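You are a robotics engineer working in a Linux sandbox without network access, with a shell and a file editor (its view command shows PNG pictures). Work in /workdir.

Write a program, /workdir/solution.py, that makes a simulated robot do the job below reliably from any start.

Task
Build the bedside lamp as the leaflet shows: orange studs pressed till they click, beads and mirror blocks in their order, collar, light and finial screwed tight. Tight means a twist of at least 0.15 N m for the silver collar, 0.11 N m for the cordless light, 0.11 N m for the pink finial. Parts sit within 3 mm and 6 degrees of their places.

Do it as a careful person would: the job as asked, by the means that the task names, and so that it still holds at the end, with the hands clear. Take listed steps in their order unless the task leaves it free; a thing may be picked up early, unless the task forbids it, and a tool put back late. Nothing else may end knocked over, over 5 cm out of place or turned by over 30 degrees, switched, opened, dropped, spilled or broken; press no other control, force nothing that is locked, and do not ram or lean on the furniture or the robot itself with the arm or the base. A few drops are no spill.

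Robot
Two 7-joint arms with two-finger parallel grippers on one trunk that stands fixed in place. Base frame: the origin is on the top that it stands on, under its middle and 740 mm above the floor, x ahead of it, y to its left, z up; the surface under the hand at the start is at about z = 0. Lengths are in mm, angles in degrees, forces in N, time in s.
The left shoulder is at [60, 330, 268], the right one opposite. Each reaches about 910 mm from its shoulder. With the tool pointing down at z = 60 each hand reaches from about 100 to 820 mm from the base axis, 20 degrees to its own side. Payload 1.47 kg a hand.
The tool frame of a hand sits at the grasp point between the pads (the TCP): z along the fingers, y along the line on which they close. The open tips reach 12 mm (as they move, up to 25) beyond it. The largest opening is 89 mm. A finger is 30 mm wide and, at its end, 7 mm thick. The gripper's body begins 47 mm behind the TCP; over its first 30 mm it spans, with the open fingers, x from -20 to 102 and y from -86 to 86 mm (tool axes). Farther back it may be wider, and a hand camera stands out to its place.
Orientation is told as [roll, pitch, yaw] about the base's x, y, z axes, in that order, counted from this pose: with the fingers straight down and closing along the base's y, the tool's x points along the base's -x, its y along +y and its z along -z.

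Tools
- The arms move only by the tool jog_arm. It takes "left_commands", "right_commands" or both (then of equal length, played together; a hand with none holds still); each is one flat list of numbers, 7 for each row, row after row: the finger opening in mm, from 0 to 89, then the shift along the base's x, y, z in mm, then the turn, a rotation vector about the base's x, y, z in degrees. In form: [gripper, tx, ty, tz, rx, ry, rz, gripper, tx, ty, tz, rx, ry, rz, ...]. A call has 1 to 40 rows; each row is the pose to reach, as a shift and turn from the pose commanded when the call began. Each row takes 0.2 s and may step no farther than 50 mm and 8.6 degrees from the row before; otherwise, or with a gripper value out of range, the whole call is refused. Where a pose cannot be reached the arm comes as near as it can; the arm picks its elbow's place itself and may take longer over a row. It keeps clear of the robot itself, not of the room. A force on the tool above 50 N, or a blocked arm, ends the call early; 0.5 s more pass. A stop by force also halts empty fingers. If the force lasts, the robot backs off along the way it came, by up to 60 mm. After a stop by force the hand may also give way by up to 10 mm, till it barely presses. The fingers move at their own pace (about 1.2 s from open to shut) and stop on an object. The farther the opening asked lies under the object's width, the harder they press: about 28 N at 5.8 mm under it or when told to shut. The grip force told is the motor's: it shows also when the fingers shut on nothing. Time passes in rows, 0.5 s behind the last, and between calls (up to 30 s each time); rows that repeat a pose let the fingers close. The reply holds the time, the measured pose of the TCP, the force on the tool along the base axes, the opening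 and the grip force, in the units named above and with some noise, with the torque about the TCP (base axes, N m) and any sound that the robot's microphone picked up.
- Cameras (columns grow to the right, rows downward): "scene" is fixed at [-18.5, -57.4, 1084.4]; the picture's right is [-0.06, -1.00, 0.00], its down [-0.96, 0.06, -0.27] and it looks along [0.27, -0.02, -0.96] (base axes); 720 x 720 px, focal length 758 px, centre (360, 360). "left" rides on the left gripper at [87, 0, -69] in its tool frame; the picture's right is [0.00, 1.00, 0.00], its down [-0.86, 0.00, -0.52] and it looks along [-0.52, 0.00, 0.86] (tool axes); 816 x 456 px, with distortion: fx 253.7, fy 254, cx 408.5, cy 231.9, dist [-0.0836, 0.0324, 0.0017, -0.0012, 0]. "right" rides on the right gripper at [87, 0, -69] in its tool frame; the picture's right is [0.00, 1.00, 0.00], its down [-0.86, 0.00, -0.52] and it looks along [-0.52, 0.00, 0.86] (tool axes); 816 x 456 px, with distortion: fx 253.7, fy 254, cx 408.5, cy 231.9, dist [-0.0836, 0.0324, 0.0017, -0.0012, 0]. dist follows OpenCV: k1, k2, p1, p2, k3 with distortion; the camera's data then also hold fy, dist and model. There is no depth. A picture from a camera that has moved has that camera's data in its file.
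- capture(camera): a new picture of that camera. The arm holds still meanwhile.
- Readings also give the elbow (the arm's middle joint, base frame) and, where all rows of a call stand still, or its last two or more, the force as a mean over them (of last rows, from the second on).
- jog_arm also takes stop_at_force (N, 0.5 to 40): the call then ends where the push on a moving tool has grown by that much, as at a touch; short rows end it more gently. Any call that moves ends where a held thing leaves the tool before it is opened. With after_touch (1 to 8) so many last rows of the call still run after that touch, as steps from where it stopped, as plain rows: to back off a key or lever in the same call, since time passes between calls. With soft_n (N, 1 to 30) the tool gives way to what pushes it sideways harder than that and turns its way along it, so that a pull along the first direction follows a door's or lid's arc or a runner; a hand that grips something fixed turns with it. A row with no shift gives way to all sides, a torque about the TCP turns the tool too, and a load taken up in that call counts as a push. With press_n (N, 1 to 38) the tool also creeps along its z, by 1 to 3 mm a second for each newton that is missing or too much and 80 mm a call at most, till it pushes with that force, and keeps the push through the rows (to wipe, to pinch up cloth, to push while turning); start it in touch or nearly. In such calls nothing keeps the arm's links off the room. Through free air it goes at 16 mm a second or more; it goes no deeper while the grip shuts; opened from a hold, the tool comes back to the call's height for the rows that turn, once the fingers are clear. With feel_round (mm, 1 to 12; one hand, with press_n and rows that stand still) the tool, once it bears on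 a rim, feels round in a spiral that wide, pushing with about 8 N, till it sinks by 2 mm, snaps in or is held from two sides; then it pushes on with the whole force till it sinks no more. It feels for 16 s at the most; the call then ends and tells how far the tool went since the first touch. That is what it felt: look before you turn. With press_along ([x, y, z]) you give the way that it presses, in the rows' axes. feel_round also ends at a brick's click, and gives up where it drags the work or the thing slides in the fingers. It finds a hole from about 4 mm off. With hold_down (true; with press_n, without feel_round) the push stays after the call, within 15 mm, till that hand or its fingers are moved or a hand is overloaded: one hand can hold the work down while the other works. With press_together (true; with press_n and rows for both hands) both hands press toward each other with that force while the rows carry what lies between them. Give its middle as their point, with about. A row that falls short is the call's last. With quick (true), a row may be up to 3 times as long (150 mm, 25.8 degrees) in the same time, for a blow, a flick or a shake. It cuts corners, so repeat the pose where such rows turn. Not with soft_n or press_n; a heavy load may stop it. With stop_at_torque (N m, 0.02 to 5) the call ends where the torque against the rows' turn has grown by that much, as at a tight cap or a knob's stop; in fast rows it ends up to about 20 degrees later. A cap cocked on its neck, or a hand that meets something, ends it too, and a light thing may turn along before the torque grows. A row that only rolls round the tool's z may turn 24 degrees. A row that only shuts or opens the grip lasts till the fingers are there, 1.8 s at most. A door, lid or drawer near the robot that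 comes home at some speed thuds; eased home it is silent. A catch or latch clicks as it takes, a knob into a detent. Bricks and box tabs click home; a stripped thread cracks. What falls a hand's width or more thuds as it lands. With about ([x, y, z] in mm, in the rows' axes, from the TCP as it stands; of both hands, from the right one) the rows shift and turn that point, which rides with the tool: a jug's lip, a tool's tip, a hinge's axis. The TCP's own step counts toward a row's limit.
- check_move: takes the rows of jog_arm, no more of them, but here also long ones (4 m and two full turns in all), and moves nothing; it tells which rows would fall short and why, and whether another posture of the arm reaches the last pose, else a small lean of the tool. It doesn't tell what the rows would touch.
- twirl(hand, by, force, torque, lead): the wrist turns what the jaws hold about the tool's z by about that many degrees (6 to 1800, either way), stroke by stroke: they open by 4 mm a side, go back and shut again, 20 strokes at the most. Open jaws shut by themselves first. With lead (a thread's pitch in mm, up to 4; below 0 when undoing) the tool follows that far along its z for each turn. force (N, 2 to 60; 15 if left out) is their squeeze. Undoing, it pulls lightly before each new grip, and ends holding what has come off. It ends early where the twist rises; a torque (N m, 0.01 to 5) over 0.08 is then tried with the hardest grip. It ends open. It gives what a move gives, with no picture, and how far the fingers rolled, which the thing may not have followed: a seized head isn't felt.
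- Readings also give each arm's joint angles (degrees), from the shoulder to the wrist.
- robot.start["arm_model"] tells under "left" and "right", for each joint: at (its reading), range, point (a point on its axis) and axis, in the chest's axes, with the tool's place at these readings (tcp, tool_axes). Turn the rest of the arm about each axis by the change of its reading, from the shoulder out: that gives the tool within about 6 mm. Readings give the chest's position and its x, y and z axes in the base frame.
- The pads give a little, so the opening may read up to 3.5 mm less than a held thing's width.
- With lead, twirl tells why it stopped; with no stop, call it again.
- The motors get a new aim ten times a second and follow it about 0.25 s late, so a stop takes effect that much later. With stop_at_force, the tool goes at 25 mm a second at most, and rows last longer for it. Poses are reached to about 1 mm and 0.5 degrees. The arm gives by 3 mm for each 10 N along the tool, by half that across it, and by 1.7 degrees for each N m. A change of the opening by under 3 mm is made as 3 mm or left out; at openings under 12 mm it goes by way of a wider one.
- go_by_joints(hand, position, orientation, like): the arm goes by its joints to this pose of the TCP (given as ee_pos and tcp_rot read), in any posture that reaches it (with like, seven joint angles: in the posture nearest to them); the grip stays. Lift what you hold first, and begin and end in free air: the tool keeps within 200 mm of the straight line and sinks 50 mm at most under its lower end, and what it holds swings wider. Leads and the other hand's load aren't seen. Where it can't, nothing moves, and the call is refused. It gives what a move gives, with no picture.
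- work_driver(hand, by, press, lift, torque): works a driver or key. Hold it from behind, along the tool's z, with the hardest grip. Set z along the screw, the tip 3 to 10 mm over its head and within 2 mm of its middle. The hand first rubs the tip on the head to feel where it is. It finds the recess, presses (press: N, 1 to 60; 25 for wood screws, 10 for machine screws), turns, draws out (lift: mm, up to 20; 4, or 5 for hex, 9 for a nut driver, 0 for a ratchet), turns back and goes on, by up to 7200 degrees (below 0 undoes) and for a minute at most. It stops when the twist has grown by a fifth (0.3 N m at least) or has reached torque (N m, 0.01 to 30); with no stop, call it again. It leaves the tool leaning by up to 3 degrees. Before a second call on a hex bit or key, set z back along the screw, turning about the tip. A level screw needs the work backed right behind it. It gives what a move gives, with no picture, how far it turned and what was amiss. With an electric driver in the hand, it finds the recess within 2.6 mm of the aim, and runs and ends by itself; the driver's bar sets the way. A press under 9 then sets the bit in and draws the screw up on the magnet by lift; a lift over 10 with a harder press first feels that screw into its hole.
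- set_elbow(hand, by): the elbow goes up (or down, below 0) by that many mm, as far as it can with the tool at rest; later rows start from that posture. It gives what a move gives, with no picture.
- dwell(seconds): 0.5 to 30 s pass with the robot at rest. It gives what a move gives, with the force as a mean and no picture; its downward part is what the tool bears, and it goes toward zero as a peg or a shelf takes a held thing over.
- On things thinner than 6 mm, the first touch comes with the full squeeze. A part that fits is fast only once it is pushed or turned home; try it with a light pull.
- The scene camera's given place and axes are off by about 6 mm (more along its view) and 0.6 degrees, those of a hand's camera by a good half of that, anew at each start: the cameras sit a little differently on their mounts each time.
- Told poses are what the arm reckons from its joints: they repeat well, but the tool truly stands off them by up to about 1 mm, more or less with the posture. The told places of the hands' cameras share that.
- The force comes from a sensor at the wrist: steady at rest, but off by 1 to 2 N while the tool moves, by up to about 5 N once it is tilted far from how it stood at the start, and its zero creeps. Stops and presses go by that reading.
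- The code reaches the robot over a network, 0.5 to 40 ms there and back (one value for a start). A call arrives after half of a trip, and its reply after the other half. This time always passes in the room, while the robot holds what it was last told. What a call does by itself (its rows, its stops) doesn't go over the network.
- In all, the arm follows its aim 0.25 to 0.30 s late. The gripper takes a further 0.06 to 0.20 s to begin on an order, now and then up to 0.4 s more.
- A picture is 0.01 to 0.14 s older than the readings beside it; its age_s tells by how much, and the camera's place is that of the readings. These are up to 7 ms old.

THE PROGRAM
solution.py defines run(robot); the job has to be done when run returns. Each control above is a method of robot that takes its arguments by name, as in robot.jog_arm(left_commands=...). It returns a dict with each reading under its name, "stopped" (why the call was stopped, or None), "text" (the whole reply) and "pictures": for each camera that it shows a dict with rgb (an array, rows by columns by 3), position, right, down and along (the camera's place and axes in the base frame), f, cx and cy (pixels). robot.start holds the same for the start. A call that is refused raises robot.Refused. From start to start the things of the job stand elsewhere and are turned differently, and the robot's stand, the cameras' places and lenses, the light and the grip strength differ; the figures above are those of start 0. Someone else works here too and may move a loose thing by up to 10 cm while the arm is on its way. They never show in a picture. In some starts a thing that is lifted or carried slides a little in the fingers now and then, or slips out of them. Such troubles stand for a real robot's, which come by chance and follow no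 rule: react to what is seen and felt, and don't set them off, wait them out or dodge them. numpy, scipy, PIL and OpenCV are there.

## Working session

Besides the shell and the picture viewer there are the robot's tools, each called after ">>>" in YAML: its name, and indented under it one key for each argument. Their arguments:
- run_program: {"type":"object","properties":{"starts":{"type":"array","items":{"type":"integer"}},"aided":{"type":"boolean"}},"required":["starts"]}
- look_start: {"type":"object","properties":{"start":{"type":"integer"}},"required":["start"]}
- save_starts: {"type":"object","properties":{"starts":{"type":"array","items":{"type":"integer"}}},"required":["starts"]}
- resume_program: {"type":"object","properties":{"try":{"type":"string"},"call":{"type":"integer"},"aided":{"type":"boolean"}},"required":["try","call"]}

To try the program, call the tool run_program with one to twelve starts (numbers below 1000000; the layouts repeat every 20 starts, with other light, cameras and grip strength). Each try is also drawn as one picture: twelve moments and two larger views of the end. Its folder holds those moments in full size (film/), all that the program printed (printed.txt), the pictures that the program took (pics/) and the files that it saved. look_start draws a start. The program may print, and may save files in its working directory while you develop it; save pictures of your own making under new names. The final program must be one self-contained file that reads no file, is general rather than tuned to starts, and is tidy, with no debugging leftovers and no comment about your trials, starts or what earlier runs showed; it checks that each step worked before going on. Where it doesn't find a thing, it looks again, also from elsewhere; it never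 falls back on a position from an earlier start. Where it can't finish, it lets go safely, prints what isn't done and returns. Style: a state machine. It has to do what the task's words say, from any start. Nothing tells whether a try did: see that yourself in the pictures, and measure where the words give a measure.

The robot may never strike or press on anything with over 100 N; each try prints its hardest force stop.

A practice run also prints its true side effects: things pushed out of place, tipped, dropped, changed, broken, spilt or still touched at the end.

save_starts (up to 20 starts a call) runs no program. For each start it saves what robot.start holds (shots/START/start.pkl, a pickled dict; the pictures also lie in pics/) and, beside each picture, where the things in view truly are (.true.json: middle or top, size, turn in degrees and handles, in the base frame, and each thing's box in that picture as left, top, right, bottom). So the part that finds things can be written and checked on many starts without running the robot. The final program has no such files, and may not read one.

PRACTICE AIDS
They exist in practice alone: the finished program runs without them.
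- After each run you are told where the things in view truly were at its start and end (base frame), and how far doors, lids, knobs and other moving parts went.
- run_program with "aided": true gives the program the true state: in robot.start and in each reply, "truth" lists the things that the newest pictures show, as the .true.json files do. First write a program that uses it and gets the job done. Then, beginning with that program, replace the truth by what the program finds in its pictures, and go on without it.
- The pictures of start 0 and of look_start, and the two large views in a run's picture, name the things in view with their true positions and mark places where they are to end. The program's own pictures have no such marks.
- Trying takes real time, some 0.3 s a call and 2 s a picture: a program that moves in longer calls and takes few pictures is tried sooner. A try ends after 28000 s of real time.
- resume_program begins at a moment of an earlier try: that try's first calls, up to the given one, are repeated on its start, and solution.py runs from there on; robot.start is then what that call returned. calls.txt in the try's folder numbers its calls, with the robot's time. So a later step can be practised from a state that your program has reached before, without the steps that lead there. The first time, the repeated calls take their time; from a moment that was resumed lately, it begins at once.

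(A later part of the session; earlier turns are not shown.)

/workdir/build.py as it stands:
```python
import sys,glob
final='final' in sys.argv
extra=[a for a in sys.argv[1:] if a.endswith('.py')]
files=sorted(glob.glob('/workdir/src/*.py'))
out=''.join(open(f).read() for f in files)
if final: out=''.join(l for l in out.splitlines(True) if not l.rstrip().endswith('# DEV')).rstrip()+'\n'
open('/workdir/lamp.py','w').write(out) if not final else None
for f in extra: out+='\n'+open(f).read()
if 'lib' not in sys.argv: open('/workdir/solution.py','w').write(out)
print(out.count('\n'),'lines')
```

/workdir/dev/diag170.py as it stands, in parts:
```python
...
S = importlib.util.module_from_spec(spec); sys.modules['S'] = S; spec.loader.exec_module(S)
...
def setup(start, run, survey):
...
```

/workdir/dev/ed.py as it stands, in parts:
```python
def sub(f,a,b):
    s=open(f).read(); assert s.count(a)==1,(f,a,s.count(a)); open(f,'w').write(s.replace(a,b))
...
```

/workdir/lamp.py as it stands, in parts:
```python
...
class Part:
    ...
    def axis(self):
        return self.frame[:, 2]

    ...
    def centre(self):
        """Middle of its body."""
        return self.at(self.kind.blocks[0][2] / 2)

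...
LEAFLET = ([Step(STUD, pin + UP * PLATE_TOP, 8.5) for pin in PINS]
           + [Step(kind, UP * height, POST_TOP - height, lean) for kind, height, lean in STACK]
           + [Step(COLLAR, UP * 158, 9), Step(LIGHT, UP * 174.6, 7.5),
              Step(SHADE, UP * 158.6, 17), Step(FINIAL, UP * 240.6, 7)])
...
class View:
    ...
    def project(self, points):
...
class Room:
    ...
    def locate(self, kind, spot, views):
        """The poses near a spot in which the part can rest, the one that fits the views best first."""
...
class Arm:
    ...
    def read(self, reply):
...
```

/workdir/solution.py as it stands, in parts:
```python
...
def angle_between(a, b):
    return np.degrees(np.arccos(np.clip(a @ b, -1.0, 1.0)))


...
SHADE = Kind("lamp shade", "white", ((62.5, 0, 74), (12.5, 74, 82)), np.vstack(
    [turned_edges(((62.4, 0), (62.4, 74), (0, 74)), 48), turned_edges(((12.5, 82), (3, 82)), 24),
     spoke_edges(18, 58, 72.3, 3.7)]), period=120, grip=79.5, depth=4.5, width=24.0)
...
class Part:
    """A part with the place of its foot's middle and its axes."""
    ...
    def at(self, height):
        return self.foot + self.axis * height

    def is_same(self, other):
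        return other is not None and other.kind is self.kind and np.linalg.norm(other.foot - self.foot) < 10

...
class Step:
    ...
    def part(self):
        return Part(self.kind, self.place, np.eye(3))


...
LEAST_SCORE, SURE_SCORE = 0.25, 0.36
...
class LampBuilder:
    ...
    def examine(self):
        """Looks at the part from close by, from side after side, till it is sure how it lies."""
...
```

View /tmp/s170c.png

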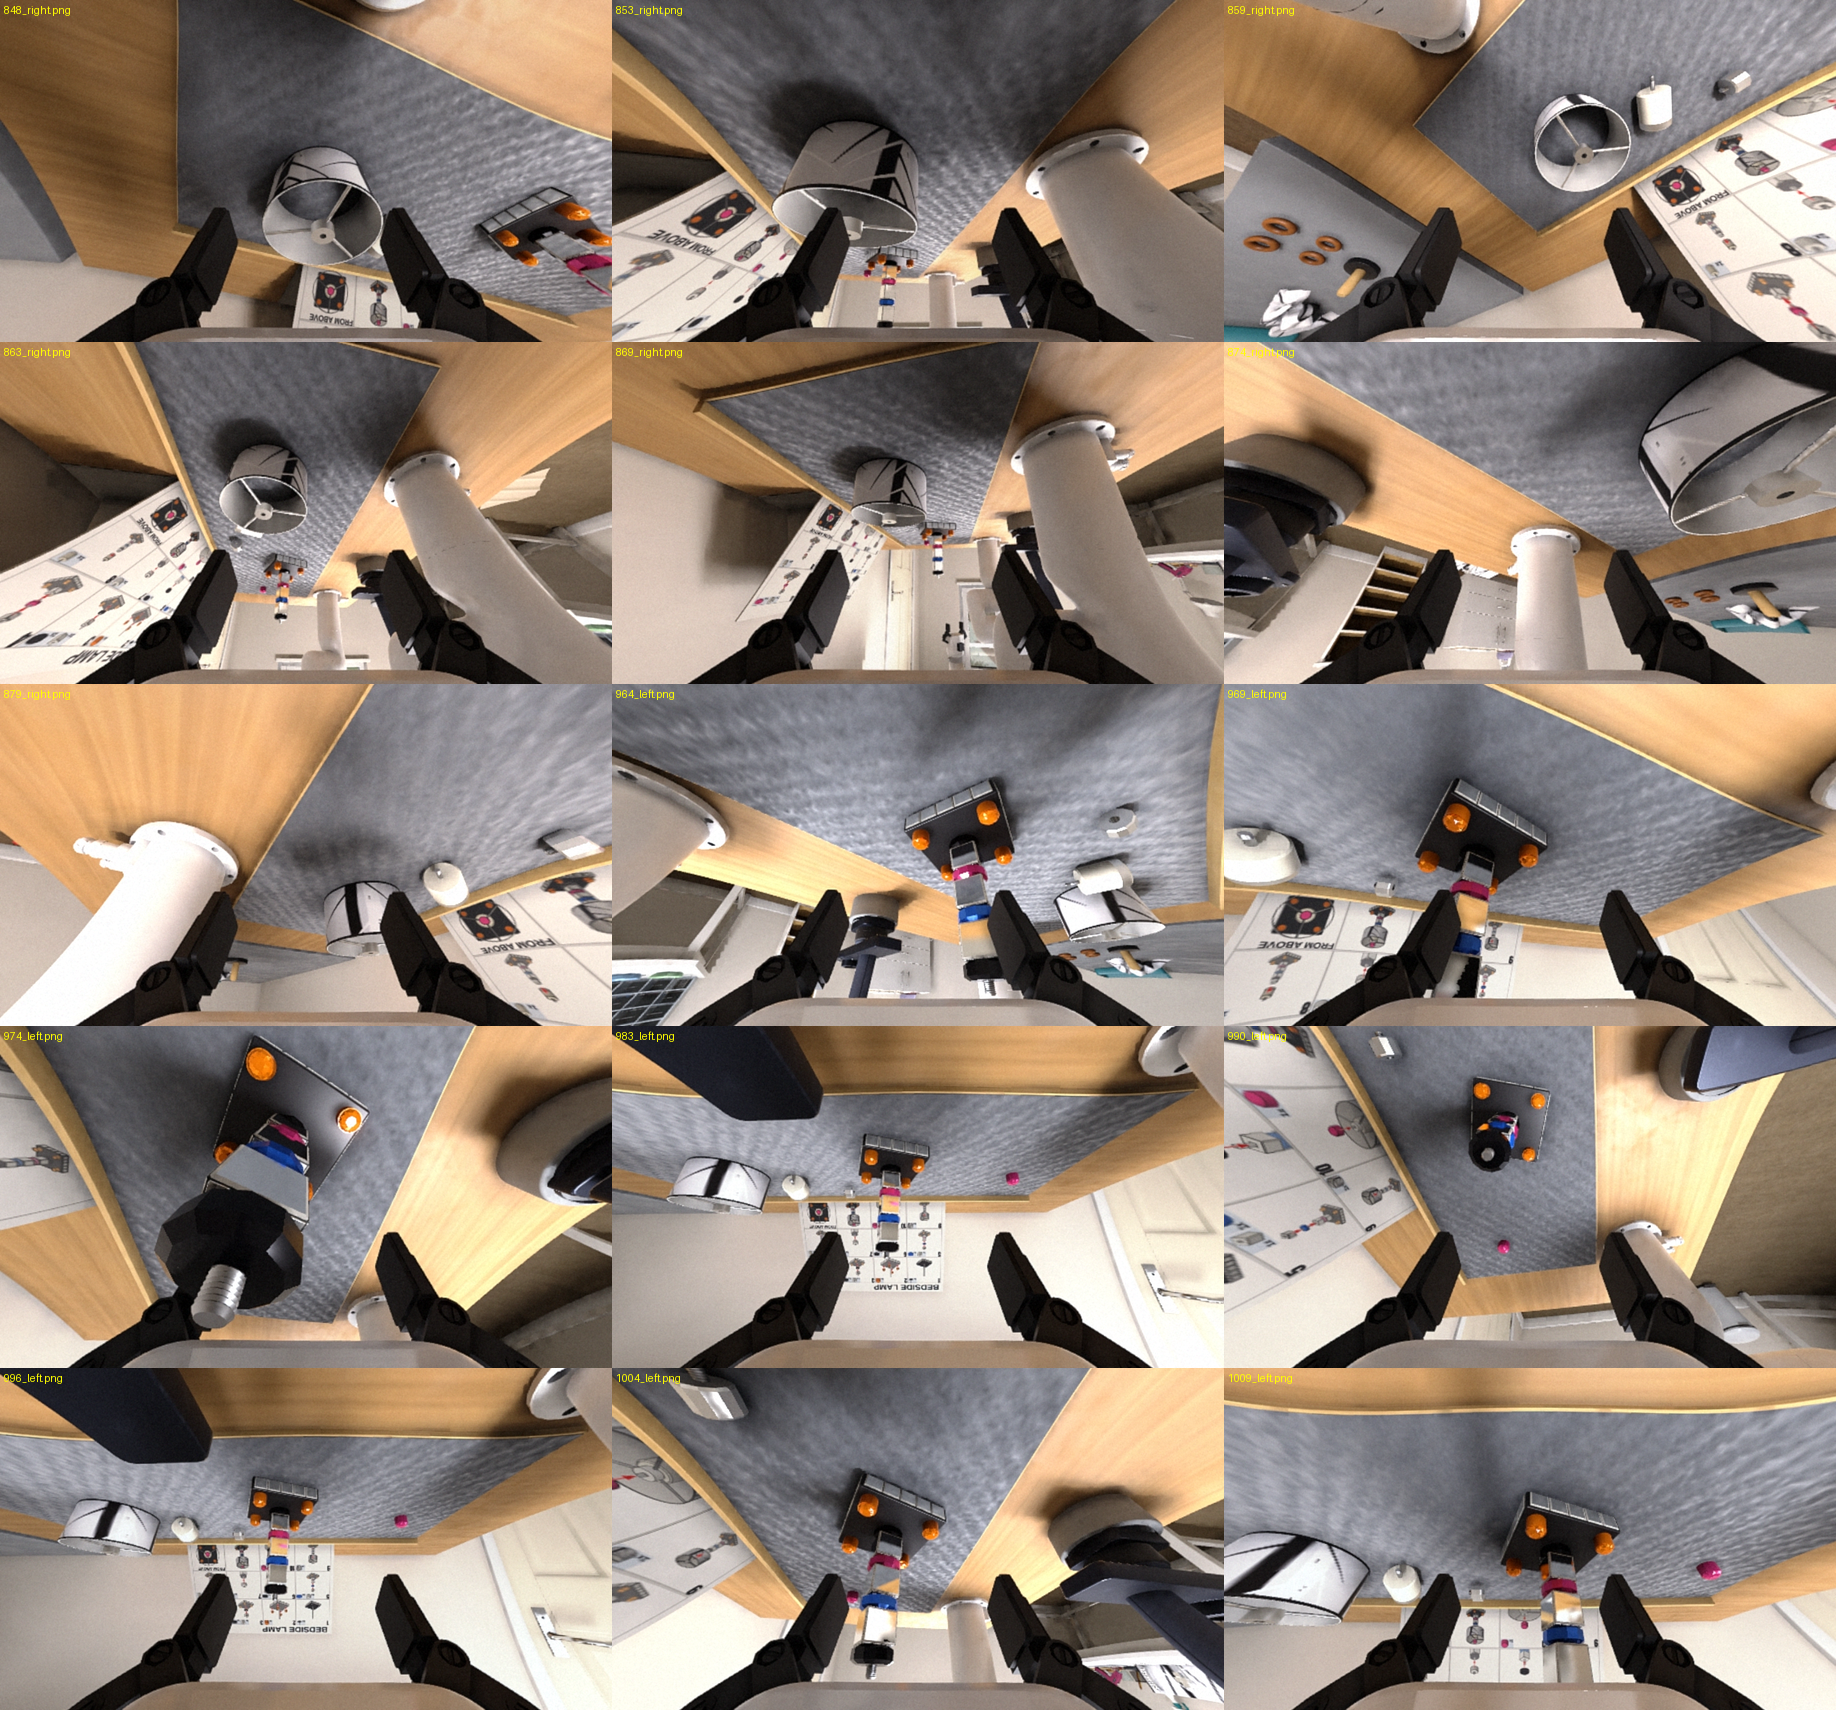

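```bash
cd /workdir && cat > dev/diag170b.py <<'EOF'
import sys
sys.argv = sys.argv[:1] + sys.argv[1:2]
exec(open('dev/diag170.py').read().split("if __name__")[0])
b, view = setup(170, 'runs/033_start170', [6, 10, 15, 19, 24, 28, 33, 38, 43, 50, 55, 59, 64, 68, 73, 78, 83, 88])
room = b.room
room.loose = [p for p in room.loose if p.kind in (S.LIGHT, S.SHADE, S.FINIAL)]
room.built = [s.part for s in S.LEAFLET[:11]]
room.base.foot = room.base.foot * [0, 0, 1] + [270.5, 36.8, 0]
import os
ns = sorted(int(f.split('_')[0]) for f in os.listdir('runs/033_start170/pics') if f.endswith('png'))
for n in [n for n in ns if 700 < n < 1260]:
    v = view(n)
    # where the hand points
    h = v.fingers
    ray = v.axes[:, 2]
    pc = v.project(np.array([398., -78, 24]))
    print(n, v.position.round(), 'collar px', pc.round(), end=' | ' if n % 2 else '\n')
print()
for group in ([729, 734], [729, 734, 740], [744, 749], [740, 744, 749]):
    ps = room.locate(S.COLLAR, np.array([398., -78, 24]), [view(n) for n in group])
    print(group, [(p.centre.round().tolist(), p.axis.round(1).tolist(), round(float(p.score), 2), round(p.evidence)) for p in ps[:4]])
EOF
python dev/diag170b.py | cut -c1-330 | awk 'NR<=16 || /\[729|\[744|\[740/'
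```

```text
705 [ 402. -453.  221.] collar px [277. 358.] | 710 [ 426. -264.  153.] collar px [  13. -410.]
715 [ 463. -406.  137.] collar px [-35. 281.] | 729 [ 477. -105.  222.] collar px [412. 194.] | 734 [334. -25. 191.] collar px [411. 211.]
740 [477. -48. 307.] collar px [411. 165.]
744 [ 229. -140.  261.] collar px [409. 168.]
749 [ 526. -298.  184.] collar px [411. 170.] | 754 [312. 141. 185.] collar px [529. 233.]
760 [ 356. -120.  155.] collar px [263.  -4.]
765 [423.  -1. 155.] collar px [591.  28.] | 773 [363. 380. 432.] collar px [701. 143.] | 777 [365. 111. 431.] collar px [531. 142.] | 781 [337. 110. 396.] collar px [600. -62.] | 785 [443. 379. 386.] collar px [854.   8.] | 789 [446.  40. 312.] collar px [516. 136.] | 793 [363. -45. 401.] collar px [380.  55.] | 797 [362. 125. 
820 [ 337. -150.  391.] collar px [336. -66.]
824 [ 441. -420.  383.] collar px [111.  32.]
828 [447. -80. 307.] collar px [408. 133.]
832 [362.   2. 398.] collar px [434. 144.]
836 [ 363. -166.  397.] collar px [385. 148.]
840 [284. -53. 308.] collar px [423. 193.]
844 [446. -21. 467.] collar px [446. 116.]
848 [ 184. -364.  222.] collar px [560. 349.]
853 [ 287. -469.  153.] collar px [289. 318.] | 859 [ 198. -283.  308.] collar px [680. 110.] | 863 [ 294. -513.  261.] collar px [316. 271.] | 869 [ 219. -586.  184.] collar px [370. 240.] | 874 [ 279. -114.  180.] collar px [ 590. -495.]
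1219 [422.  55. 154.] collar px [410. 209.] | 1227 [ 391. -174.  149.] collar px [409. 239.] | 1243 [477. 133. 219.] collar px [740.  88.] | 1248 [314. 161. 189.] collar px [ 94. 218.]
[729, 734] [([398.0, -78.0, 24.0], [0.0, -1.0, -0.0], 0.32, 26), ([396.0, -77.0, 24.0], [-0.1, -1.0, -0.0], 0.31, 21), ([398.0, -77.0, 24.0], [-0.1, 1.0, -0.0], 0.28, 10), ([398.0, -77.0, 22.0], [-0.2, 0.4, 0.9], 0.23, -5)]
[729, 734, 740] [([398.0, -78.0, 24.0], [-0.0, -1.0, -0.0], 0.37, 58), ([398.0, -78.0, 24.0], [0.0, -1.0, -0.0], 0.36, 57), ([398.0, -77.0, 24.0], [0.0, 1.0, -0.0], 0.36, 50), ([404.0, -78.0, 22.0], [-0.3, 0.5, 0.8], 0.25, -1)]
[744, 749] [([400.0, -80.0, 24.0], [-0.1, -1.0, -0.0], 0.4, 38), ([398.0, -78.0, 24.0], [0.1, -1.0, -0.0], 0.41, 38), ([398.0, -77.0, 24.0], [-0.1, 1.0, -0.0], 0.37, 34), ([396.0, -82.0, 26.0], [-0.4, 0.3, -0.9], 0.32, 23)]
[740, 744, 749] [([398.0, -78.0, 24.0], [0.0, -1.0, -0.0], 0.41, 60), ([398.0, -78.0, 24.0], [0.1, -1.0, -0.0], 0.41, 59), ([398.0, -77.0, 24.0], [-0.1, 1.0, -0.0], 0.38, 51), ([398.0, -83.0, 22.0], [-0.5, -0.1, 0.9], 0.34, 22)]
```

```bash
cd /workdir && for d in runs/033_start*; do echo "$d first $(stat -c %y $d/solution.py | cut -c12-19) pic0 $(ls -tr --time-style=+%T -l $d/pics | sed -n 2p | awk '{print $6}') last $(ls -t --time-style=+%T -l $d/pics | sed -n 2p | awk '{print $6}') film $(stat -c %y $d/film.png | cut -c12-19)"; done; for d in runs/028_start*; do echo "$d pic0 $(ls -tr --time-style=+%T -l $d/pics | sed -n 2p | awk '{print $6}') film $(stat -c %y $d/film.png | cut -c12-19)"; done; grep -n "def examine" -A22 src/*.py | head -30; cat dev/ed.py; nproc
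```

```text
runs/033_start141 first 05:06:08 pic0 00:00:00 last 00:00:00 film 00:00:00
runs/033_start144 first 05:06:05 pic0 00:00:00 last 00:00:00 film 00:00:00
runs/033_start145 first 05:05:33 pic0 00:00:00 last 00:00:00 film 00:00:00
runs/033_start146 first 05:05:32 pic0 00:00:00 last 00:00:00 film 00:00:00
runs/033_start147 first 05:06:05 pic0 00:00:00 last 00:00:00 film 00:00:00
runs/033_start148 first 05:06:06 pic0 00:00:00 last 00:00:00 film 00:00:00
runs/033_start149 first 05:05:07 pic0 00:00:00 last 00:00:00 film 00:00:00
runs/033_start151 first 05:05:35 pic0 00:00:00 last 00:00:00 film 00:00:00
runs/033_start162 first 05:05:07 pic0 00:00:00 last 00:00:00 film 00:00:00
runs/033_start163 first 05:05:07 pic0 00:00:00 last 00:00:00 film 00:00:00
runs/033_start170 first 05:05:06 pic0 00:00:00 last 00:00:00 film 00:00:00
runs/033_start178 first 05:05:34 pic0 00:00:00 last 00:00:00 film 00:00:00
runs/028_start140 pic0 00:00:00 film 00:00:00
runs/028_start142 pic0 00:00:00 film 00:00:00
runs/028_start143 pic0 00:00:00 film 00:00:00
runs/028_start150 pic0 00:00:00 film 00:00:00
runs/028_start152 pic0 00:00:00 film 00:00:00
runs/028_start153 pic0 00:00:00 film 00:00:00
runs/028_start154 pic0 00:00:00 film 00:00:00
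runs/028_start155 pic0 00:00:00 film 00:00:00
runs/028_start156 pic0 00:00:00 film 00:00:00
runs/028_start157 pic0 00:00:00 film 00:00:00
runs/028_start158 pic0 00:00:00 film 00:00:00
runs/028_start159 pic0 00:00:00 film 00:00:00
src/h_builder.py:203:    def examine(self):
src/h_builder.py-204-        """Looks at the part from close by, from side after side, till it is sure how it lies."""
src/h_builder.py-205-        part, views = self.part, []
src/h_builder.py-206-        point = part.at(part.kind.grip) if part.kind is SHADE else part.centre
src/h_builder.py-207-        for distance in (130, 100, 100, 100):
src/h_builder.py-208-            views.append(self.look_at(point, distance, views, part))
src/h_builder.py-209-            if len(views) > 1:
src/h_builder.py-210-                best, *others = self.room.locate(part.kind, part.centre, views)
src/h_builder.py-211-                audit('examine', best, views, [(round(p.tilt), round(p.evidence)) for p in [best] + others[:4]])  # DEV
src/h_builder.py-212-                sure = best.score > SURE_SCORE - 0.015 * self.setbacks
src/h_builder.py-213-                expected = best.is_same(part) and angle_between(best.axis, part.axis) < 10
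src/h_builder.py-214-                if best.score < LEAST_SCORE or not (sure or expected) or best.centre[0] > self.room.rail:
src/h_builder.py-215-                    self.lose(part)
src/h_builder.py-216-                rivals = [other for other in others if angle_between(other.axis, best.axis) > 20]
src/h_builder.py-217-                if sure and all(rival.evidence < 0.7 * best.evidence for rival in rivals):
src/h_builder.py-218-                    break
src/h_builder.py-219-        part.foot, part.frame, part.score = best.foot, best.frame, best.score
src/h_builder.py-220-        self.room.unchecked = False
src/h_builder.py-221-        return self.pick
src/h_builder.py-222-
src/h_builder.py-223-    # Handling loose parts
src/h_builder.py-224-
src/h_builder.py-225-    def is_ready(self, load):
def sub(f,a,b):
    s=open(f).read(); assert s.count(a)==1,(f,a,s.count(a)); open(f,'w').write(s.replace(a,b))
G,B,K,V,R,A,P,H=['/workdir/src/'+n+'.py' for n in 'a_geometry b_robot c_kit d_vision e_room f_arm g_plans h_builder'.split()]
2
```

```bash
cd /workdir && python - <<'EOF'
exec(open('dev/ed.py').read())
sub(H, """                expected = best.is_same(part) and angle_between(best.axis, part.axis) < 10
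                if best.score < LEAST_SCORE or not (sure or expected) or best.centre[0] > self.room.rail:
""", """                expected = best.is_same(part) and angle_between(best.axis, part.axis) < 10
                credible = best.score > LEAST_SCORE and (sure or expected or len(views) < len(distances))
                if not credible or best.centre[0] > self.room.rail:
""")
sub(H, """        part, views = self.part, []
        point = part.at(part.kind.grip) if part.kind is SHADE else part.centre
        for distance in (130, 100, 100, 100):
""", """        part, views, distances = self.part, [], (130, 100, 100, 100)
        point = part.at(part.kind.grip) if part.kind is SHADE else part.centre
        for distance in distances:
""")
EOF
python build.py final && cp solution.py final_v11.py && rm -rf src_v11 && cp -r src src_v11 && diff final_v10.py final_v11.py; awk 'length>120' solution.py | wc -l; grep -n "^def viewpoints" -A14 solution.py
cat > dev/diag170c.py <<'EOF'
import sys
exec(open('dev/diag170.py').read().split("if __name__")[0])
b, view = setup(170, 'runs/033_start170', [6, 10, 15, 19, 24, 28, 33, 38, 43, 50, 55, 59, 64, 68, 73, 78, 83, 88])
room = b.room
keep = [p for p in room.loose if p.kind in (S.LIGHT, S.SHADE, S.FINIAL)]
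room.built = [s.part for s in S.LEAFLET[:11]]
room.base.foot = room.base.foot * [0, 0, 1] + [270.5, 36.8, 0]
cases = {'real collar': ([398, -70, 10.], [729, 734, 740, 744]), 'lamp foot': ([284, -5, 10.], [754, 760, 765, 744]),
         'shade foot': ([353, -336, 10.], [848, 853, 863, 859]), 'bare mat': ([170, -314, 10.], [874, 879, 848, 859]),
         'lamp foot 2': ([247, 23, 32.], [964, 969, 974, 1004])}
for name, (foot, pics) in cases.items():
    it = iter(pics); used = []
    b.look_at = lambda *a: (used.append(1), view(next(it)))[1]
    b.part = S.Part(S.COLLAR, np.array(foot), np.eye(3)); room.loose = keep + [b.part]; b.setbacks = 1
    try:
        r = b.examine().__name__
    except S.Setback as e:
        r = str(e)
    print(name, '->', r, len(used), 'views', b.part.centre, round(b.part.tilt), round(float(b.part.score), 2))
EOF
(python dev/diag170c.py final_v10.py > /tmp/o10 2>&1 &) ; python dev/diag170c.py final_v11.py > /tmp/o11 2>&1; sleep 1; echo v10; cat /tmp/o10; echo v11; cat /tmp/o11
```

```text
1955 lines
1612c1612
<         part, views = self.part, []
---
>         part, views, distances = self.part, [], (130, 100, 100, 100)
1614c1614
<         for distance in (130, 100, 100, 100):
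---
>         for distance in distances:
1620c1620,1621
<                 if best.score < LEAST_SCORE or not (sure or expected) or best.centre[0] > self.room.rail:
---
>                 credible = best.score > LEAST_SCORE and (sure or expected or len(views) < len(distances))
>                 if not credible or best.centre[0] > self.room.rail:
0
1296:def viewpoints(arms, point, distance, earlier, solids, subject):
1297-    """Approaches from which a camera sees a point, from another side than the earlier views."""
1298-    yaws, leans = lattice(np.arange(0, 360, 20), [0, -20, -40, 20], [0]).T[:2]
1299-    frame = np.array([hand_frame(yaw, lean) for yaw, lean in zip(yaws, leans)])
1300-    position = point - frame[:, :, 2] * distance
1301-    lens = position + frame @ LENS
1302-    cost = np.abs(leans + 8) / 12
1303-    for view in earlier:
1304-        cost += 3 * np.maximum(unit(lens - point) @ unit(view.position - point) - 0.65, 0) / 0.35 * 2
1305-    sight = np.linspace(point, lens, 40, axis=1)[:, 3:]
1306-    cost += 10 * (clearance(solids + STAND + arms[0].room.columns, sight) < 8)
1307-    in_the_way = solids + (subject.solids() if subject else [])
1308-    yield from cheapest(arms, position, frame, cost, [(FULL_OPEN, 1, 0)], in_the_way)
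1309-
1310-
v10
real collar -> the silver collar is not where it was 2 views [398. -70.  18.] 0 0.0
lamp foot -> the silver collar is not where it was 3 views [284.  -5.  18.] 0 0.0
shade foot -> the silver collar is not where it was 2 views [ 353. -336.   18.] 0 0.0
bare mat -> the silver collar is not where it was 2 views [ 170. -314.   18.] 0 0.0
lamp foot 2 -> the silver collar is not where it was 2 views [247.  23.  40.] 0 0.0
v11
real collar -> pick 4 views [398.2 -77.7  24.3] 90 0.36
lamp foot -> the silver collar is not where it was 4 views [284.  -5.  18.] 0 0.0
shade foot -> the silver collar is not where it was 3 views [ 353. -336.   18.] 0 0.0
bare mat -> the silver collar is not where it was 2 views [ 170. -314.   18.] 0 0.0
lamp foot 2 -> the silver collar is not where it was 4 views [247.  23.  40.] 0 0.0
```

```bash
cd /workdir && cmp solution.py final_v11.py && echo "v11 in place"
ls -d runs/*_start{180,182,190,192,193,194,195,196,197,199} 2>&1 | grep -v "No such"
```

```text
v11 in place
```

>>> run_program:
  starts: [180,182,190,192,193,194,195,196,197,199]

```text
start 180: the program ran to its end; ended at 1460 s after 681 calls; force stops 0; side effects: none; picture: runs/035_start180/film.png
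truly, at the start (base frame, mm): lamp base middle [392.0, -53.0, 93.0], turned -45.0 degrees; black bead middle [271.0, 321.0, 17.0], turned -154.0 degrees; mirror block middle [439.0, 188.0, 24.0], turned -124.0 degrees; pink bead middle [218.0, -6.0, 17.0], turned 21.0 degrees; mirror block middle [324.0, 130.0, 24.0], turned 0.0 degrees; blue bead middle [183.0, -154.0, 13.0], turned -90.0 degrees; mirror block middle [390.0, 95.0, 24.0], turned 177.0 degrees; black bead middle [403.0, 266.0, 17.0], turned -40.0 degrees; lamp shade middle [391.0, -424.0, 51.0], turned -146.0 degrees; orange gem stud middle [282.0, -274.0, 19.0], turned 90.0 degrees; orange gem stud middle [173.0, 20.0, 9.0], turned 35.0 degrees; orange gem stud middle [296.0, 23.0, 19.0], turned -5.0 degrees; orange gem stud middle [358.0, -184.0, 19.0], turned -32.0 degrees; silver collar middle [217.0, -451.0, 22.0], turned 150.0 degrees; cordless light middle [472.0, -186.0, 31.0], turned 170.0 degrees; pink finial middle [369.0, 185.0, 21.0], turned -119.0 degrees
truly, at the end (base frame, mm): lamp base middle [391.0, -53.0, 93.0], turned -44.0 degrees; black bead middle [391.0, -53.0, 161.0], turned 124.0 degrees; mirror block middle [391.0, -53.0, 141.0], turned -135.0 degrees; pink bead middle [392.0, -53.0, 79.0], turned -159.0 degrees; mirror block middle [391.0, -53.0, 100.0], turned -46.0 degrees; blue bead middle [391.0, -53.0, 120.0], turned 4.0 degrees; mirror block middle [391.0, -53.0, 59.0], turned -45.0 degrees; black bead middle [391.0, -53.0, 38.0], turned -61.0 degrees; lamp shade middle [391.0, -53.0, 210.0], turned -108.0 degrees; orange gem stud middle [442.0, -53.0, 41.0], turned 9.0 degrees; orange gem stud middle [392.0, -104.0, 41.0], turned 92.0 degrees; orange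 gem stud middle [391.0, -2.0, 41.0], turned -128.0 degrees; orange gem stud middle [340.0, -54.0, 41.0], turned -36.0 degrees; cordless light middle [391.0, -53.0, 221.0], turned -28.0 degrees; pink finial middle [391.0, -53.0, 262.0], turned -118.0 degrees
The lamp is built.

start 182: the program ran to its end; ended at 1468 s after 674 calls; force stops 0; side effects: none; picture: runs/035_start182/film.png
truly, at the start (base frame, mm): lamp base middle [395.0, -30.0, 93.0], turned 149.0 degrees; black bead middle [283.0, -61.0, 17.0], turned 131.0 degrees; mirror block middle [370.0, 259.0, 24.0], turned 45.0 degrees; pink bead middle [184.0, 260.0, 14.0], turned 76.0 degrees; mirror block middle [474.0, 298.0, 24.0], turned 40.0 degrees; blue bead middle [250.0, 15.0, 17.0], turned 93.0 degrees; mirror block middle [367.0, 114.0, 24.0], turned -60.0 degrees; black bead middle [308.0, 355.0, 17.0], turned 130.0 degrees; lamp shade middle [395.0, -285.0, 51.0], turned -90.0 degrees; orange gem stud middle [168.0, 82.0, 9.0], turned 119.0 degrees; orange gem stud middle [142.0, -22.0, 9.0], turned 107.0 degrees; orange gem stud middle [267.0, -309.0, 19.0], turned -55.0 degrees; orange gem stud middle [497.0, -280.0, 19.0], turned 25.0 degrees; silver collar middle [365.0, -384.0, 22.0], turned -51.0 degrees; cordless light middle [376.0, -139.0, 31.0], turned 119.0 degrees; pink finial middle [495.0, 62.0, 21.0], turned -159.0 degrees
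truly, at the end (base frame, mm): lamp base middle [393.0, -30.0, 93.0], turned 153.0 degrees; black bead middle [393.0, -29.0, 39.0], turned 128.0 degrees; mirror block middle [393.0, -29.0, 100.0], turned -117.0 degrees; pink bead middle [393.0, -30.0, 79.0], turned -160.0 degrees; mirror block middle [393.0, -29.0, 141.0], turned 63.0 degrees; blue bead middle [393.0, -29.0, 120.0], turned 95.0 degrees; mirror block middle [393.0, -29.0, 59.0], turned 154.0 degrees; black bead middle [393.0, -30.0, 161.0], turned 87.0 degrees; lamp shade middle [394.0, -30.0, 210.0], turned -69.0 degrees; orange gem stud middle [378.0, 19.0, 41.0], turned 66.0 degrees; orange gem stud middle [345.0, -45.0, 41.0], turned 114.0 degrees; orange gem stud middle [409.0, -78.0, 41.0], turned 136.0 degrees; orange gem stud middle [442.0, -14.0, 41.0], turned -170.0 degrees; cordless light middle [393.0, -30.0, 221.0], turned 54.0 degrees; pink finial middle [393.0, -30.0, 262.0], turned -36.0 degrees
Step 13: the right hand did not get through.
The lamp is built.

start 190: the program ran to its end; ended at 1528 s after 742 calls; force stops 0; side effects: none; picture: runs/035_start190/film.png
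truly, at the start (base frame, mm): lamp base middle [269.0, 36.0, 93.0], turned -109.0 degrees; black bead middle [56.0, 152.0, 7.0], turned 20.0 degrees; mirror block middle [384.0, -117.0, 24.0], turned -16.0 degrees; pink bead middle [2.0, 209.0, 7.0], turned 97.0 degrees; mirror block middle [272.0, 298.0, 24.0], turned 64.0 degrees; blue bead middle [86.0, 29.0, 7.0], turned 71.0 degrees; mirror block middle [293.0, 202.0, 24.0], turned 42.0 degrees; black bead middle [348.0, 141.0, 17.0], turned -112.0 degrees; lamp shade middle [321.0, -299.0, 51.0], turned 87.0 degrees; orange gem stud middle [230.0, -260.0, 19.0], turned -147.0 degrees; orange gem stud middle [128.0, -166.0, 9.0], turned 104.0 degrees; orange gem stud middle [115.0, -128.0, 9.0], turned 97.0 degrees; orange gem stud middle [271.0, -446.0, 19.0], turned -25.0 degrees; silver collar middle [282.0, -399.0, 22.0], turned 39.0 degrees; cordless light middle [348.0, -180.0, 31.0], turned 160.0 degrees; pink finial middle [339.0, 275.0, 21.0], turned 26.0 degrees
truly, at the end (base frame, mm): lamp base middle [272.0, 35.0, 93.0], turned -112.0 degrees; black bead middle [271.0, 35.0, 161.0], turned -3.0 degrees; mirror block middle [271.0, 35.0, 100.0], turned -22.0 degrees; pink bead middle [271.0, 35.0, 79.0], turned -149.0 degrees; mirror block middle [272.0, 35.0, 141.0], turned 158.0 degrees; blue bead middle [272.0, 35.0, 120.0], turned 55.0 degrees; mirror block middle [271.0, 35.0, 59.0], turned 68.0 degrees; black bead middle [272.0, 35.0, 38.0], turned -132.0 degrees; lamp shade middle [271.0, 34.0, 210.0], turned 152.0 degrees; orange gem stud middle [291.0, -12.0, 41.0], turned -163.0 degrees; orange gem stud middle [225.0, 15.0, 41.0], turned 62.0 degrees; orange gem stud middle [252.0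, 82.0, 41.0], turned 170.0 degrees; orange gem stud middle [319.0, 55.0, 41.0], turned 71.0 degrees; cordless light middle [272.0, 35.0, 221.0], turned -94.0 degrees; pink finial middle [272.0, 35.0, 262.0], turned -16.0 degrees
The lamp is built.

start 192: the program ran to its end; ended at 1394 s after 719 calls; force stops 0; side effects: none; picture: runs/035_start192/film.png
truly, at the start (base frame, mm): lamp base middle [440.0, 136.0, 93.0], turned 11.0 degrees; black bead middle [270.0, -88.0, 17.0], turned 161.0 degrees; mirror block middle [406.0, -136.0, 24.0], turned 169.0 degrees; pink bead middle [229.0, 280.0, 17.0], turned -145.0 degrees; mirror block middle [317.0, 76.0, 24.0], turned 106.0 degrees; blue bead middle [235.0, 162.0, 17.0], turned 11.0 degrees; mirror block middle [480.0, -49.0, 24.0], turned 122.0 degrees; black bead middle [340.0, 224.0, 17.0], turned -11.0 degrees; lamp shade middle [435.0, -458.0, 51.0], turned -16.0 degrees; orange gem stud middle [146.0, 59.0, 8.0], turned -135.0 degrees; orange gem stud middle [189.0, -80.0, 19.0], turned 99.0 degrees; orange gem stud middle [308.0, -227.0, 19.0], turned -7.0 degrees; orange gem stud middle [319.0, -345.0, 19.0], turned -4.0 degrees; silver collar middle [393.0, -210.0, 22.0], turned 90.0 degrees; cordless light middle [399.0, -284.0, 31.0], turned 0.0 degrees; pink finial middle [319.0, -5.0, 21.0], turned 139.0 degrees
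truly, at the end (base frame, mm): lamp base middle [440.0, 135.0, 93.0], turned 9.0 degrees; black bead middle [440.0, 134.0, 161.0], turned 166.0 degrees; mirror block middle [440.0, 135.0, 141.0], turned -171.0 degrees; pink bead middle [440.0, 135.0, 79.0], turned 74.0 degrees; mirror block middle [440.0, 135.0, 59.0], turned -171.0 degrees; blue bead middle [440.0, 134.0, 120.0], turned 39.0 degrees; mirror block middle [440.0, 134.0, 100.0], turned -171.0 degrees; black bead middle [441.0, 135.0, 38.0], turned 8.0 degrees; lamp shade middle [441.0, 134.0, 210.0], turned 35.0 degrees; orange gem stud middle [399.0, 165.0, 41.0], turned -160.0 degrees; orange gem stud middle [471.0, 176.0, 41.0], turned 75.0 degrees; orange gem stud middle [410.0, 94.0, 41.0], turned 97.0 degrees; orange gem stud middle [482.0, 105.0, 41.0], turned 98.0 degrees; cordless light middle [440.0, 135.0, 221.0], turned 145.0 degrees; pink finial middle [440.0, 135.0, 262.0], turned 95.0 degrees
Step 9: the fingers did not close on the blue bead.
Step 13: the cordless light slipped out of the fingers.
The lamp is built.

start 193: the program ran to its end; ended at 1368 s after 669 calls; force stops 0; side effects: none; picture: runs/035_start193/film.png
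truly, at the start (base frame, mm): lamp base middle [315.0, 91.0, 93.0], turned 119.0 degrees; black bead middle [193.0, 395.0, 17.0], turned -30.0 degrees; mirror block middle [483.0, 253.0, 24.0], turned 12.0 degrees; pink bead middle [291.0, 368.0, 17.0], turned -171.0 degrees; mirror block middle [465.0, 152.0, 24.0], turned -63.0 degrees; blue bead middle [205.0, 273.0, 17.0], turned -48.0 degrees; mirror block middle [464.0, -6.0, 24.0], turned 135.0 degrees; black bead middle [320.0, 193.0, 17.0], turned -153.0 degrees; lamp shade middle [395.0, -311.0, 51.0], turned -74.0 degrees; orange gem stud middle [182.0, -224.0, 19.0], turned 17.0 degrees; orange gem stud middle [221.0, 42.0, 19.0], turned -19.0 degrees; orange gem stud middle [262.0, -236.0, 19.0], turned -63.0 degrees; orange gem stud middle [234.0, -344.0, 19.0], turned 101.0 degrees; silver collar middle [324.0, -181.0, 22.0], turned 138.0 degrees; cordless light middle [459.0, -101.0, 31.0], turned -18.0 degrees; pink finial middle [411.0, 306.0, 21.0], turned 180.0 degrees
truly, at the end (base frame, mm): lamp base middle [315.0, 90.0, 93.0], turned 120.0 degrees; black bead middle [315.0, 90.0, 161.0], turned -128.0 degrees; mirror block middle [316.0, 90.0, 141.0], turned 120.0 degrees; pink bead middle [315.0, 90.0, 79.0], turned 135.0 degrees; mirror block middle [315.0, 90.0, 59.0], turned 119.0 degrees; blue bead middle [315.0, 90.0, 120.0], turned -61.0 degrees; mirror block middle [314.0, 90.0, 100.0], turned -60.0 degrees; black bead middle [316.0, 90.0, 38.0], turned -117.0 degrees; lamp shade middle [314.0, 90.0, 210.0], turned -13.0 degrees; orange gem stud middle [302.0, 41.0, 41.0], turned 57.0 degrees; orange gem stud middle [328.0, 139.0, 41.0], turned -36.0 degrees; orange gem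 stud middle [266.0, 103.0, 41.0], turned -19.0 degrees; orange gem stud middle [364.0, 77.0, 41.0], turned -105.0 degrees; cordless light middle [315.0, 90.0, 221.0], turned 86.0 degrees; pink finial middle [315.0, 90.0, 262.0], turned 139.0 degrees
The lamp is built.

start 194: the program ran to its end; ended at 1802 s after 906 calls; force stops 0; side effects: none; picture: runs/035_start194/film.png
truly, at the start (base frame, mm): lamp base middle [423.0, 99.0, 93.0], turned 156.0 degrees; black bead middle [304.0, 13.0, 17.0], turned -22.0 degrees; mirror block middle [370.0, 451.0, 24.0], turned 79.0 degrees; pink bead middle [300.0, 170.0, 17.0], turned -101.0 degrees; mirror block middle [315.0, 448.0, 24.0], turned -106.0 degrees; blue bead middle [236.0, 466.0, 17.0], turned 21.0 degrees; mirror block middle [346.0, 269.0, 24.0], turned -122.0 degrees; black bead middle [425.0, 415.0, 17.0], turned 168.0 degrees; lamp shade middle [436.0, -206.0, 51.0], turned 176.0 degrees; orange gem stud middle [176.0, 99.0, 9.0], turned -103.0 degrees; orange gem stud middle [217.0, 57.0, 19.0], turned -173.0 degrees; orange gem stud middle [200.0, -3.0, 19.0], turned -80.0 degrees; orange gem stud middle [289.0, -304.0, 19.0], turned 163.0 degrees; silver collar middle [337.0, -73.0, 22.0], turned 154.0 degrees; cordless light middle [484.0, -30.0, 31.0], turned -88.0 degrees; pink finial middle [493.0, 297.0, 21.0], turned -141.0 degrees
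truly, at the end (base frame, mm): lamp base middle [418.0, 103.0, 93.0], turned 155.0 degrees; black bead middle [418.0, 103.0, 39.0], turned -25.0 degrees; mirror block middle [419.0, 103.0, 100.0], turned -115.0 degrees; pink bead middle [419.0, 103.0, 79.0], turned -108.0 degrees; mirror block middle [418.0, 103.0, 141.0], turned -115.0 degrees; blue bead middle [418.0, 103.0, 120.0], turned -83.0 degrees; mirror block middle [418.0, 103.0, 59.0], turned -25.0 degrees; black bead middle [418.0, 103.0, 161.0], turned 123.0 degrees; lamp shade middle [419.0, 103.0, 210.0], turned -154.0 degrees; orange gem stud middle [370.0, 85.0, 41.0], turned -61.0 degrees; orange gem stud middle [400.0, 150.0, 41.0], turned -158.0 degrees; orange gem stud middle [435.0, 55.0, 41.0], turned -61.0 degrees; orange gem stud middle [466.0, 120.0, 41.0], turned 116.0 degrees; cordless light middle [418.0, 103.0, 221.0], turned -133.0 degrees; pink finial middle [418.0, 103.0, 262.0], turned -179.0 degrees
Step 10: the mirror block is not where it was.
Step 10: the mirror block has slid in the fingers.
Step 13: the cordless light may not be tight yet.
Step 13: the cordless light does not show in its place.
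Step 13: the cordless light slipped out of the fingers.
The lamp is built.

start 195: the program ran to its end; ended at 1447 s after 732 calls; force stops 1, the hardest at 50 N; side effects: none; picture: runs/035_start195/film.png
truly, at the start (base frame, mm): lamp base middle [428.0, -118.0, 93.0], turned 123.0 degrees; black bead middle [293.0, 26.0, 17.0], turned 109.0 degrees; mirror block middle [401.0, 102.0, 24.0], turned -129.0 degrees; pink bead middle [199.0, -80.0, 17.0], turned 144.0 degrees; mirror block middle [406.0, 183.0, 24.0], turned 15.0 degrees; blue bead middle [183.0, -19.0, 13.0], turned -22.0 degrees; mirror block middle [402.0, 7.0, 24.0], turned 27.0 degrees; black bead middle [459.0, 81.0, 17.0], turned -169.0 degrees; lamp shade middle [370.0, -420.0, 51.0], turned -4.0 degrees; orange gem stud middle [280.0, -48.0, 19.0], turned -134.0 degrees; orange gem stud middle [179.0, -128.0, 9.0], turned -156.0 degrees; orange gem stud middle [258.0, -329.0, 19.0], turned -23.0 degrees; orange gem stud middle [272.0, -514.0, 19.0], turned 140.0 degrees; silver collar middle [317.0, -282.0, 22.0], turned -75.0 degrees; cordless light middle [466.0, -251.0, 31.0], turned -150.0 degrees; pink finial middle [485.0, -3.0, 21.0], turned 79.0 degrees
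truly, at the end (base frame, mm): lamp base middle [426.0, -118.0, 93.0], turned 122.0 degrees; black bead middle [426.0, -118.0, 161.0], turned 140.0 degrees; mirror block middle [426.0, -119.0, 100.0], turned -58.0 degrees; pink bead middle [426.0, -118.0, 79.0], turned 116.0 degrees; mirror block middle [426.0, -118.0, 141.0], turned -58.0 degrees; blue bead middle [426.0, -118.0, 120.0], turned 5.0 degrees; mirror block middle [426.0, -118.0, 59.0], turned 122.0 degrees; black bead middle [426.0, -118.0, 38.0], turned 156.0 degrees; lamp shade middle [427.0, -118.0, 210.0], turned 27.0 degrees; orange gem stud middle [437.0, -68.0, 41.0], turned 104.0 degrees; orange gem stud middle [377.0, -107.0, 41.0], turned 178.0 degrees; orange gem stud middle [415.0, -168.0, 41.0], turned 85.0 degrees; orange gem stud middle [476.0, -129.0, 41.0], turned 23.0 degrees; cordless light middle [426.0, -118.0, 221.0], turned -64.0 degrees; pink finial middle [426.0, -118.0, 262.0], turned -173.0 degrees
Step 3: the orange stud is not where it was.
The lamp is built.

start 196: the program ran to its end; ended at 1385 s after 674 calls; force stops 0; side effects: none; picture: runs/035_start196/film.png
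truly, at the start (base frame, mm): lamp base middle [398.0, 130.0, 93.0], turned 112.0 degrees; black bead middle [281.0, 258.0, 17.0], turned -78.0 degrees; mirror block middle [478.0, 279.0, 24.0], turned 179.0 degrees; pink bead middle [278.0, 139.0, 17.0], turned 151.0 degrees; mirror block middle [384.0, 448.0, 24.0], turned 142.0 degrees; blue bead middle [180.0, 267.0, 12.0], turned 152.0 degrees; mirror block middle [445.0, 403.0, 24.0], turned 149.0 degrees; black bead middle [371.0, 250.0, 17.0], turned 130.0 degrees; lamp shade middle [342.0, -260.0, 51.0], turned -173.0 degrees; orange gem stud middle [165.0, -192.0, 9.0], turned -28.0 degrees; orange gem stud middle [191.0, -1.0, 19.0], turned -23.0 degrees; orange gem stud middle [214.0, -143.0, 19.0], turned 76.0 degrees; orange gem stud middle [250.0, -320.0, 19.0], turned -2.0 degrees; silver collar middle [397.0, 11.0, 22.0], turned -118.0 degrees; cordless light middle [367.0, -143.0, 31.0], turned -111.0 degrees; pink finial middle [315.0, 443.0, 21.0], turned 108.0 degrees
truly, at the end (base frame, mm): lamp base middle [396.0, 129.0, 93.0], turned 114.0 degrees; black bead middle [396.0, 128.0, 161.0], turned -121.0 degrees; mirror block middle [396.0, 128.0, 59.0], turned -65.0 degrees; pink bead middle [396.0, 129.0, 79.0], turned -54.0 degrees; mirror block middle [396.0, 128.0, 141.0], turned 24.0 degrees; blue bead middle [396.0, 129.0, 120.0], turned 162.0 degrees; mirror block middle [396.0, 129.0, 100.0], turned 114.0 degrees; black bead middle [396.0, 129.0, 38.0], turned 92.0 degrees; lamp shade middle [397.0, 129.0, 210.0], turned -128.0 degrees; orange gem stud middle [378.0, 81.0, 41.0], turned -43.0 degrees; orange gem stud middle [414.0, 176.0, 41.0], turned 166.0 degrees; orange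 gem stud middle [349.0, 147.0, 41.0], turned 110.0 degrees; orange gem stud middle [444.0, 111.0, 41.0], turned -69.0 degrees; cordless light middle [396.0, 129.0, 221.0], turned 44.0 degrees; pink finial middle [396.0, 129.0, 262.0], turned 45.0 degrees
The lamp is built.

start 197: the program ran to its end; ended at 1453 s after 734 calls; force stops 0; side effects: none; picture: runs/035_start197/film.png
truly, at the start (base frame, mm): lamp base middle [438.0, 51.0, 93.0], turned 109.0 degrees; black bead middle [254.0, 236.0, 17.0], turned 30.0 degrees; mirror block middle [331.0, 97.0, 24.0], turned 29.0 degrees; pink bead middle [240.0, 354.0, 17.0], turned 40.0 degrees; mirror block middle [475.0, 162.0, 24.0], turned -135.0 degrees; blue bead middle [178.0, 212.0, 14.0], turned 58.0 degrees; mirror block middle [426.0, 302.0, 24.0], turned -34.0 degrees; black bead middle [354.0, 162.0, 17.0], turned 62.0 degrees; lamp shade middle [336.0, -373.0, 51.0], turned -74.0 degrees; orange gem stud middle [154.0, 128.0, 9.0], turned -14.0 degrees; orange gem stud middle [195.0, -224.0, 19.0], turned -122.0 degrees; orange gem stud middle [175.0, -154.0, 9.0], turned 166.0 degrees; orange gem stud middle [350.0, -101.0, 19.0], turned -128.0 degrees; silver collar middle [493.0, -231.0, 22.0], turned 159.0 degrees; cordless light middle [339.0, -172.0, 31.0], turned -31.0 degrees; pink finial middle [344.0, 301.0, 21.0], turned -2.0 degrees
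truly, at the end (base frame, mm): lamp base middle [437.0, 50.0, 93.0], turned 108.0 degrees; black bead middle [437.0, 50.0, 161.0], turned -18.0 degrees; mirror block middle [437.0, 51.0, 59.0], turned -162.0 degrees; pink bead middle [437.0, 50.0, 79.0], turned -116.0 degrees; mirror block middle [437.0, 50.0, 100.0], turned -162.0 degrees; blue bead middle [437.0, 50.0, 120.0], turned -69.0 degrees; mirror block middle [437.0, 50.0, 141.0], turned -72.0 degrees; black bead middle [438.0, 50.0, 38.0], turned 80.0 degrees; lamp shade middle [437.0, 50.0, 210.0], turned -25.0 degrees; orange gem stud middle [392.0, 73.0, 41.0], turned -71.0 degrees; orange gem stud middle [483.0, 27.0, 41.0], turned -121.0 degrees; orange gem stud middle [414.0, 5.0, 41.0], turned 146.0 degrees; orange gem stud middle [461.0, 95.0, 41.0], turned -146.0 degrees; cordless light middle [437.0, 50.0, 221.0], turned 106.0 degrees; pink finial middle [437.0, 50.0, 262.0], turned -66.0 degrees
Step 4: the orange stud slipped out of the fingers.
The lamp is built.

start 199: the program ran to its end; ended at 1303 s after 625 calls; force stops 0; side effects: none; picture: runs/035_start199/film.png
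truly, at the start (base frame, mm): lamp base middle [357.0, 93.0, 93.0], turned -101.0 degrees; black bead middle [226.0, -133.0, 17.0], turned -88.0 degrees; mirror block middle [322.0, 403.0, 24.0], turned 135.0 degrees; pink bead middle [212.0, 334.0, 17.0], turned 63.0 degrees; mirror block middle [440.0, 243.0, 24.0], turned 150.0 degrees; blue bead middle [193.0, 156.0, 17.0], turned 82.0 degrees; mirror block middle [308.0, 220.0, 24.0], turned -159.0 degrees; black bead middle [423.0, 358.0, 17.0], turned -57.0 degrees; lamp shade middle [443.0, -297.0, 51.0], turned -178.0 degrees; orange gem stud middle [201.0, -84.0, 19.0], turned 33.0 degrees; orange gem stud middle [164.0, -128.0, 9.0], turned 83.0 degrees; orange gem stud middle [164.0, 105.0, 9.0], turned 178.0 degrees; orange gem stud middle [309.0, -344.0, 19.0], turned -176.0 degrees; silver collar middle [325.0, -95.0, 22.0], turned -90.0 degrees; cordless light middle [272.0, -273.0, 31.0], turned -142.0 degrees; pink finial middle [367.0, 344.0, 21.0], turned 71.0 degrees
truly, at the end (base frame, mm): lamp base middle [355.0, 93.0, 93.0], turned -102.0 degrees; black bead middle [355.0, 92.0, 161.0], turned -77.0 degrees; mirror block middle [356.0, 93.0, 141.0], turned 77.0 degrees; pink bead middle [356.0, 93.0, 79.0], turned 15.0 degrees; mirror block middle [355.0, 92.0, 100.0], turned -12.0 degrees; blue bead middle [355.0, 92.0, 120.0], turned 75.0 degrees; mirror block middle [356.0, 93.0, 59.0], turned -12.0 degrees; black bead middle [355.0, 92.0, 38.0], turned -106.0 degrees; lamp shade middle [355.0, 92.0, 210.0], turned -141.0 degrees; orange gem stud middle [328.0, 135.0, 41.0], turned 78.0 degrees; orange gem stud middle [383.0, 50.0, 41.0], turned 95.0 degrees; orange gem stud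 middle [312.0, 65.0, 41.0], turned -144.0 degrees; orange gem stud middle [398.0, 120.0, 41.0], turned -84.0 degrees; cordless light middle [355.0, 93.0, 221.0], turned -10.0 degrees; pink finial middle [355.0, 93.0, 262.0], turned 36.0 degrees
The lamp is built.
```

```bash
cd /workdir && for s in 180 182 190 192 193 194 195 196 197 199; do echo "== $s: $(grep twirl runs/035_start$s/calls.txt | awk '{printf "%s@%s ", $1,$2}')"; done; ls runs/035_start194/pics | grep png | sort -n | tail -60 | sed 's/.png//g; s/_left/L/g; s/_right/R/g' | tr '\n' ' '; echo; awk 'NF>4' runs/035_start195/calls.txt | head; cat runs/035_start195/printed.txt; cmp solution.py final_v11.py && echo same
```

```text
== 180: 557@968.8 558@1007.8 614@1168.2 615@1208.3 674@1341.6 675@1392.9 676@1452.3 
== 182: 506@887.6 508@926.4 570@1089.2 571@1127.1 666@1340.0 667@1391.5 668@1449.6 669@1461.9 
== 190: 618@1049.1 619@1088.2 673@1245.2 674@1283.6 733@1410.7 734@1462.5 735@1520.9 
== 192: 559@886.4 560@934.0 654@1105.8 655@1143.8 712@1272.8 713@1326.2 714@1387.3 
== 193: 546@904.2 547@943.2 599@1074.6 600@1113.8 663@1249.8 664@1301.7 665@1362.0 
== 194: 616@1024.0 617@1061.3 677@1178.8 835@1495.1 836@1533.1 900@1686.5 901@1738.8 902@1796.8 
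== 195: 579@922.3 580@959.6 635@1105.6 636@1143.9 723@1329.5 724@1381.7 725@1440.2 
== 196: 547@883.6 548@931.8 608@1093.2 609@1131.5 668@1268.1 669@1320.2 670@1379.6 
== 197: 613@983.0 614@1029.6 666@1164.0 667@1202.5 724@1334.3 725@1387.0 726@1447.3 
== 199: 478@788.1 479@828.0 559@1018.4 560@1058.3 619@1187.4 620@1238.6 621@1297.5 
613L 619L 622L 626L 631L 638R 643R 648R 651R 656R 671R 675R 680R 686R 691R 706R 711R 717R 720R 724R 733R 739L 743L 748L 753L 758L 765R 770R 775R 780R 785R 801R 806R 811R 814R 822R 827R 834R 840R 845R 850R 865R 871R 879L 882L 886L 897L 902R 907R 912R 915R 919R 921R 933R 939L 944L 949L 952L 956L 966L 
Step 3: the orange stud is not where it was.
The lamp is built.
same
```

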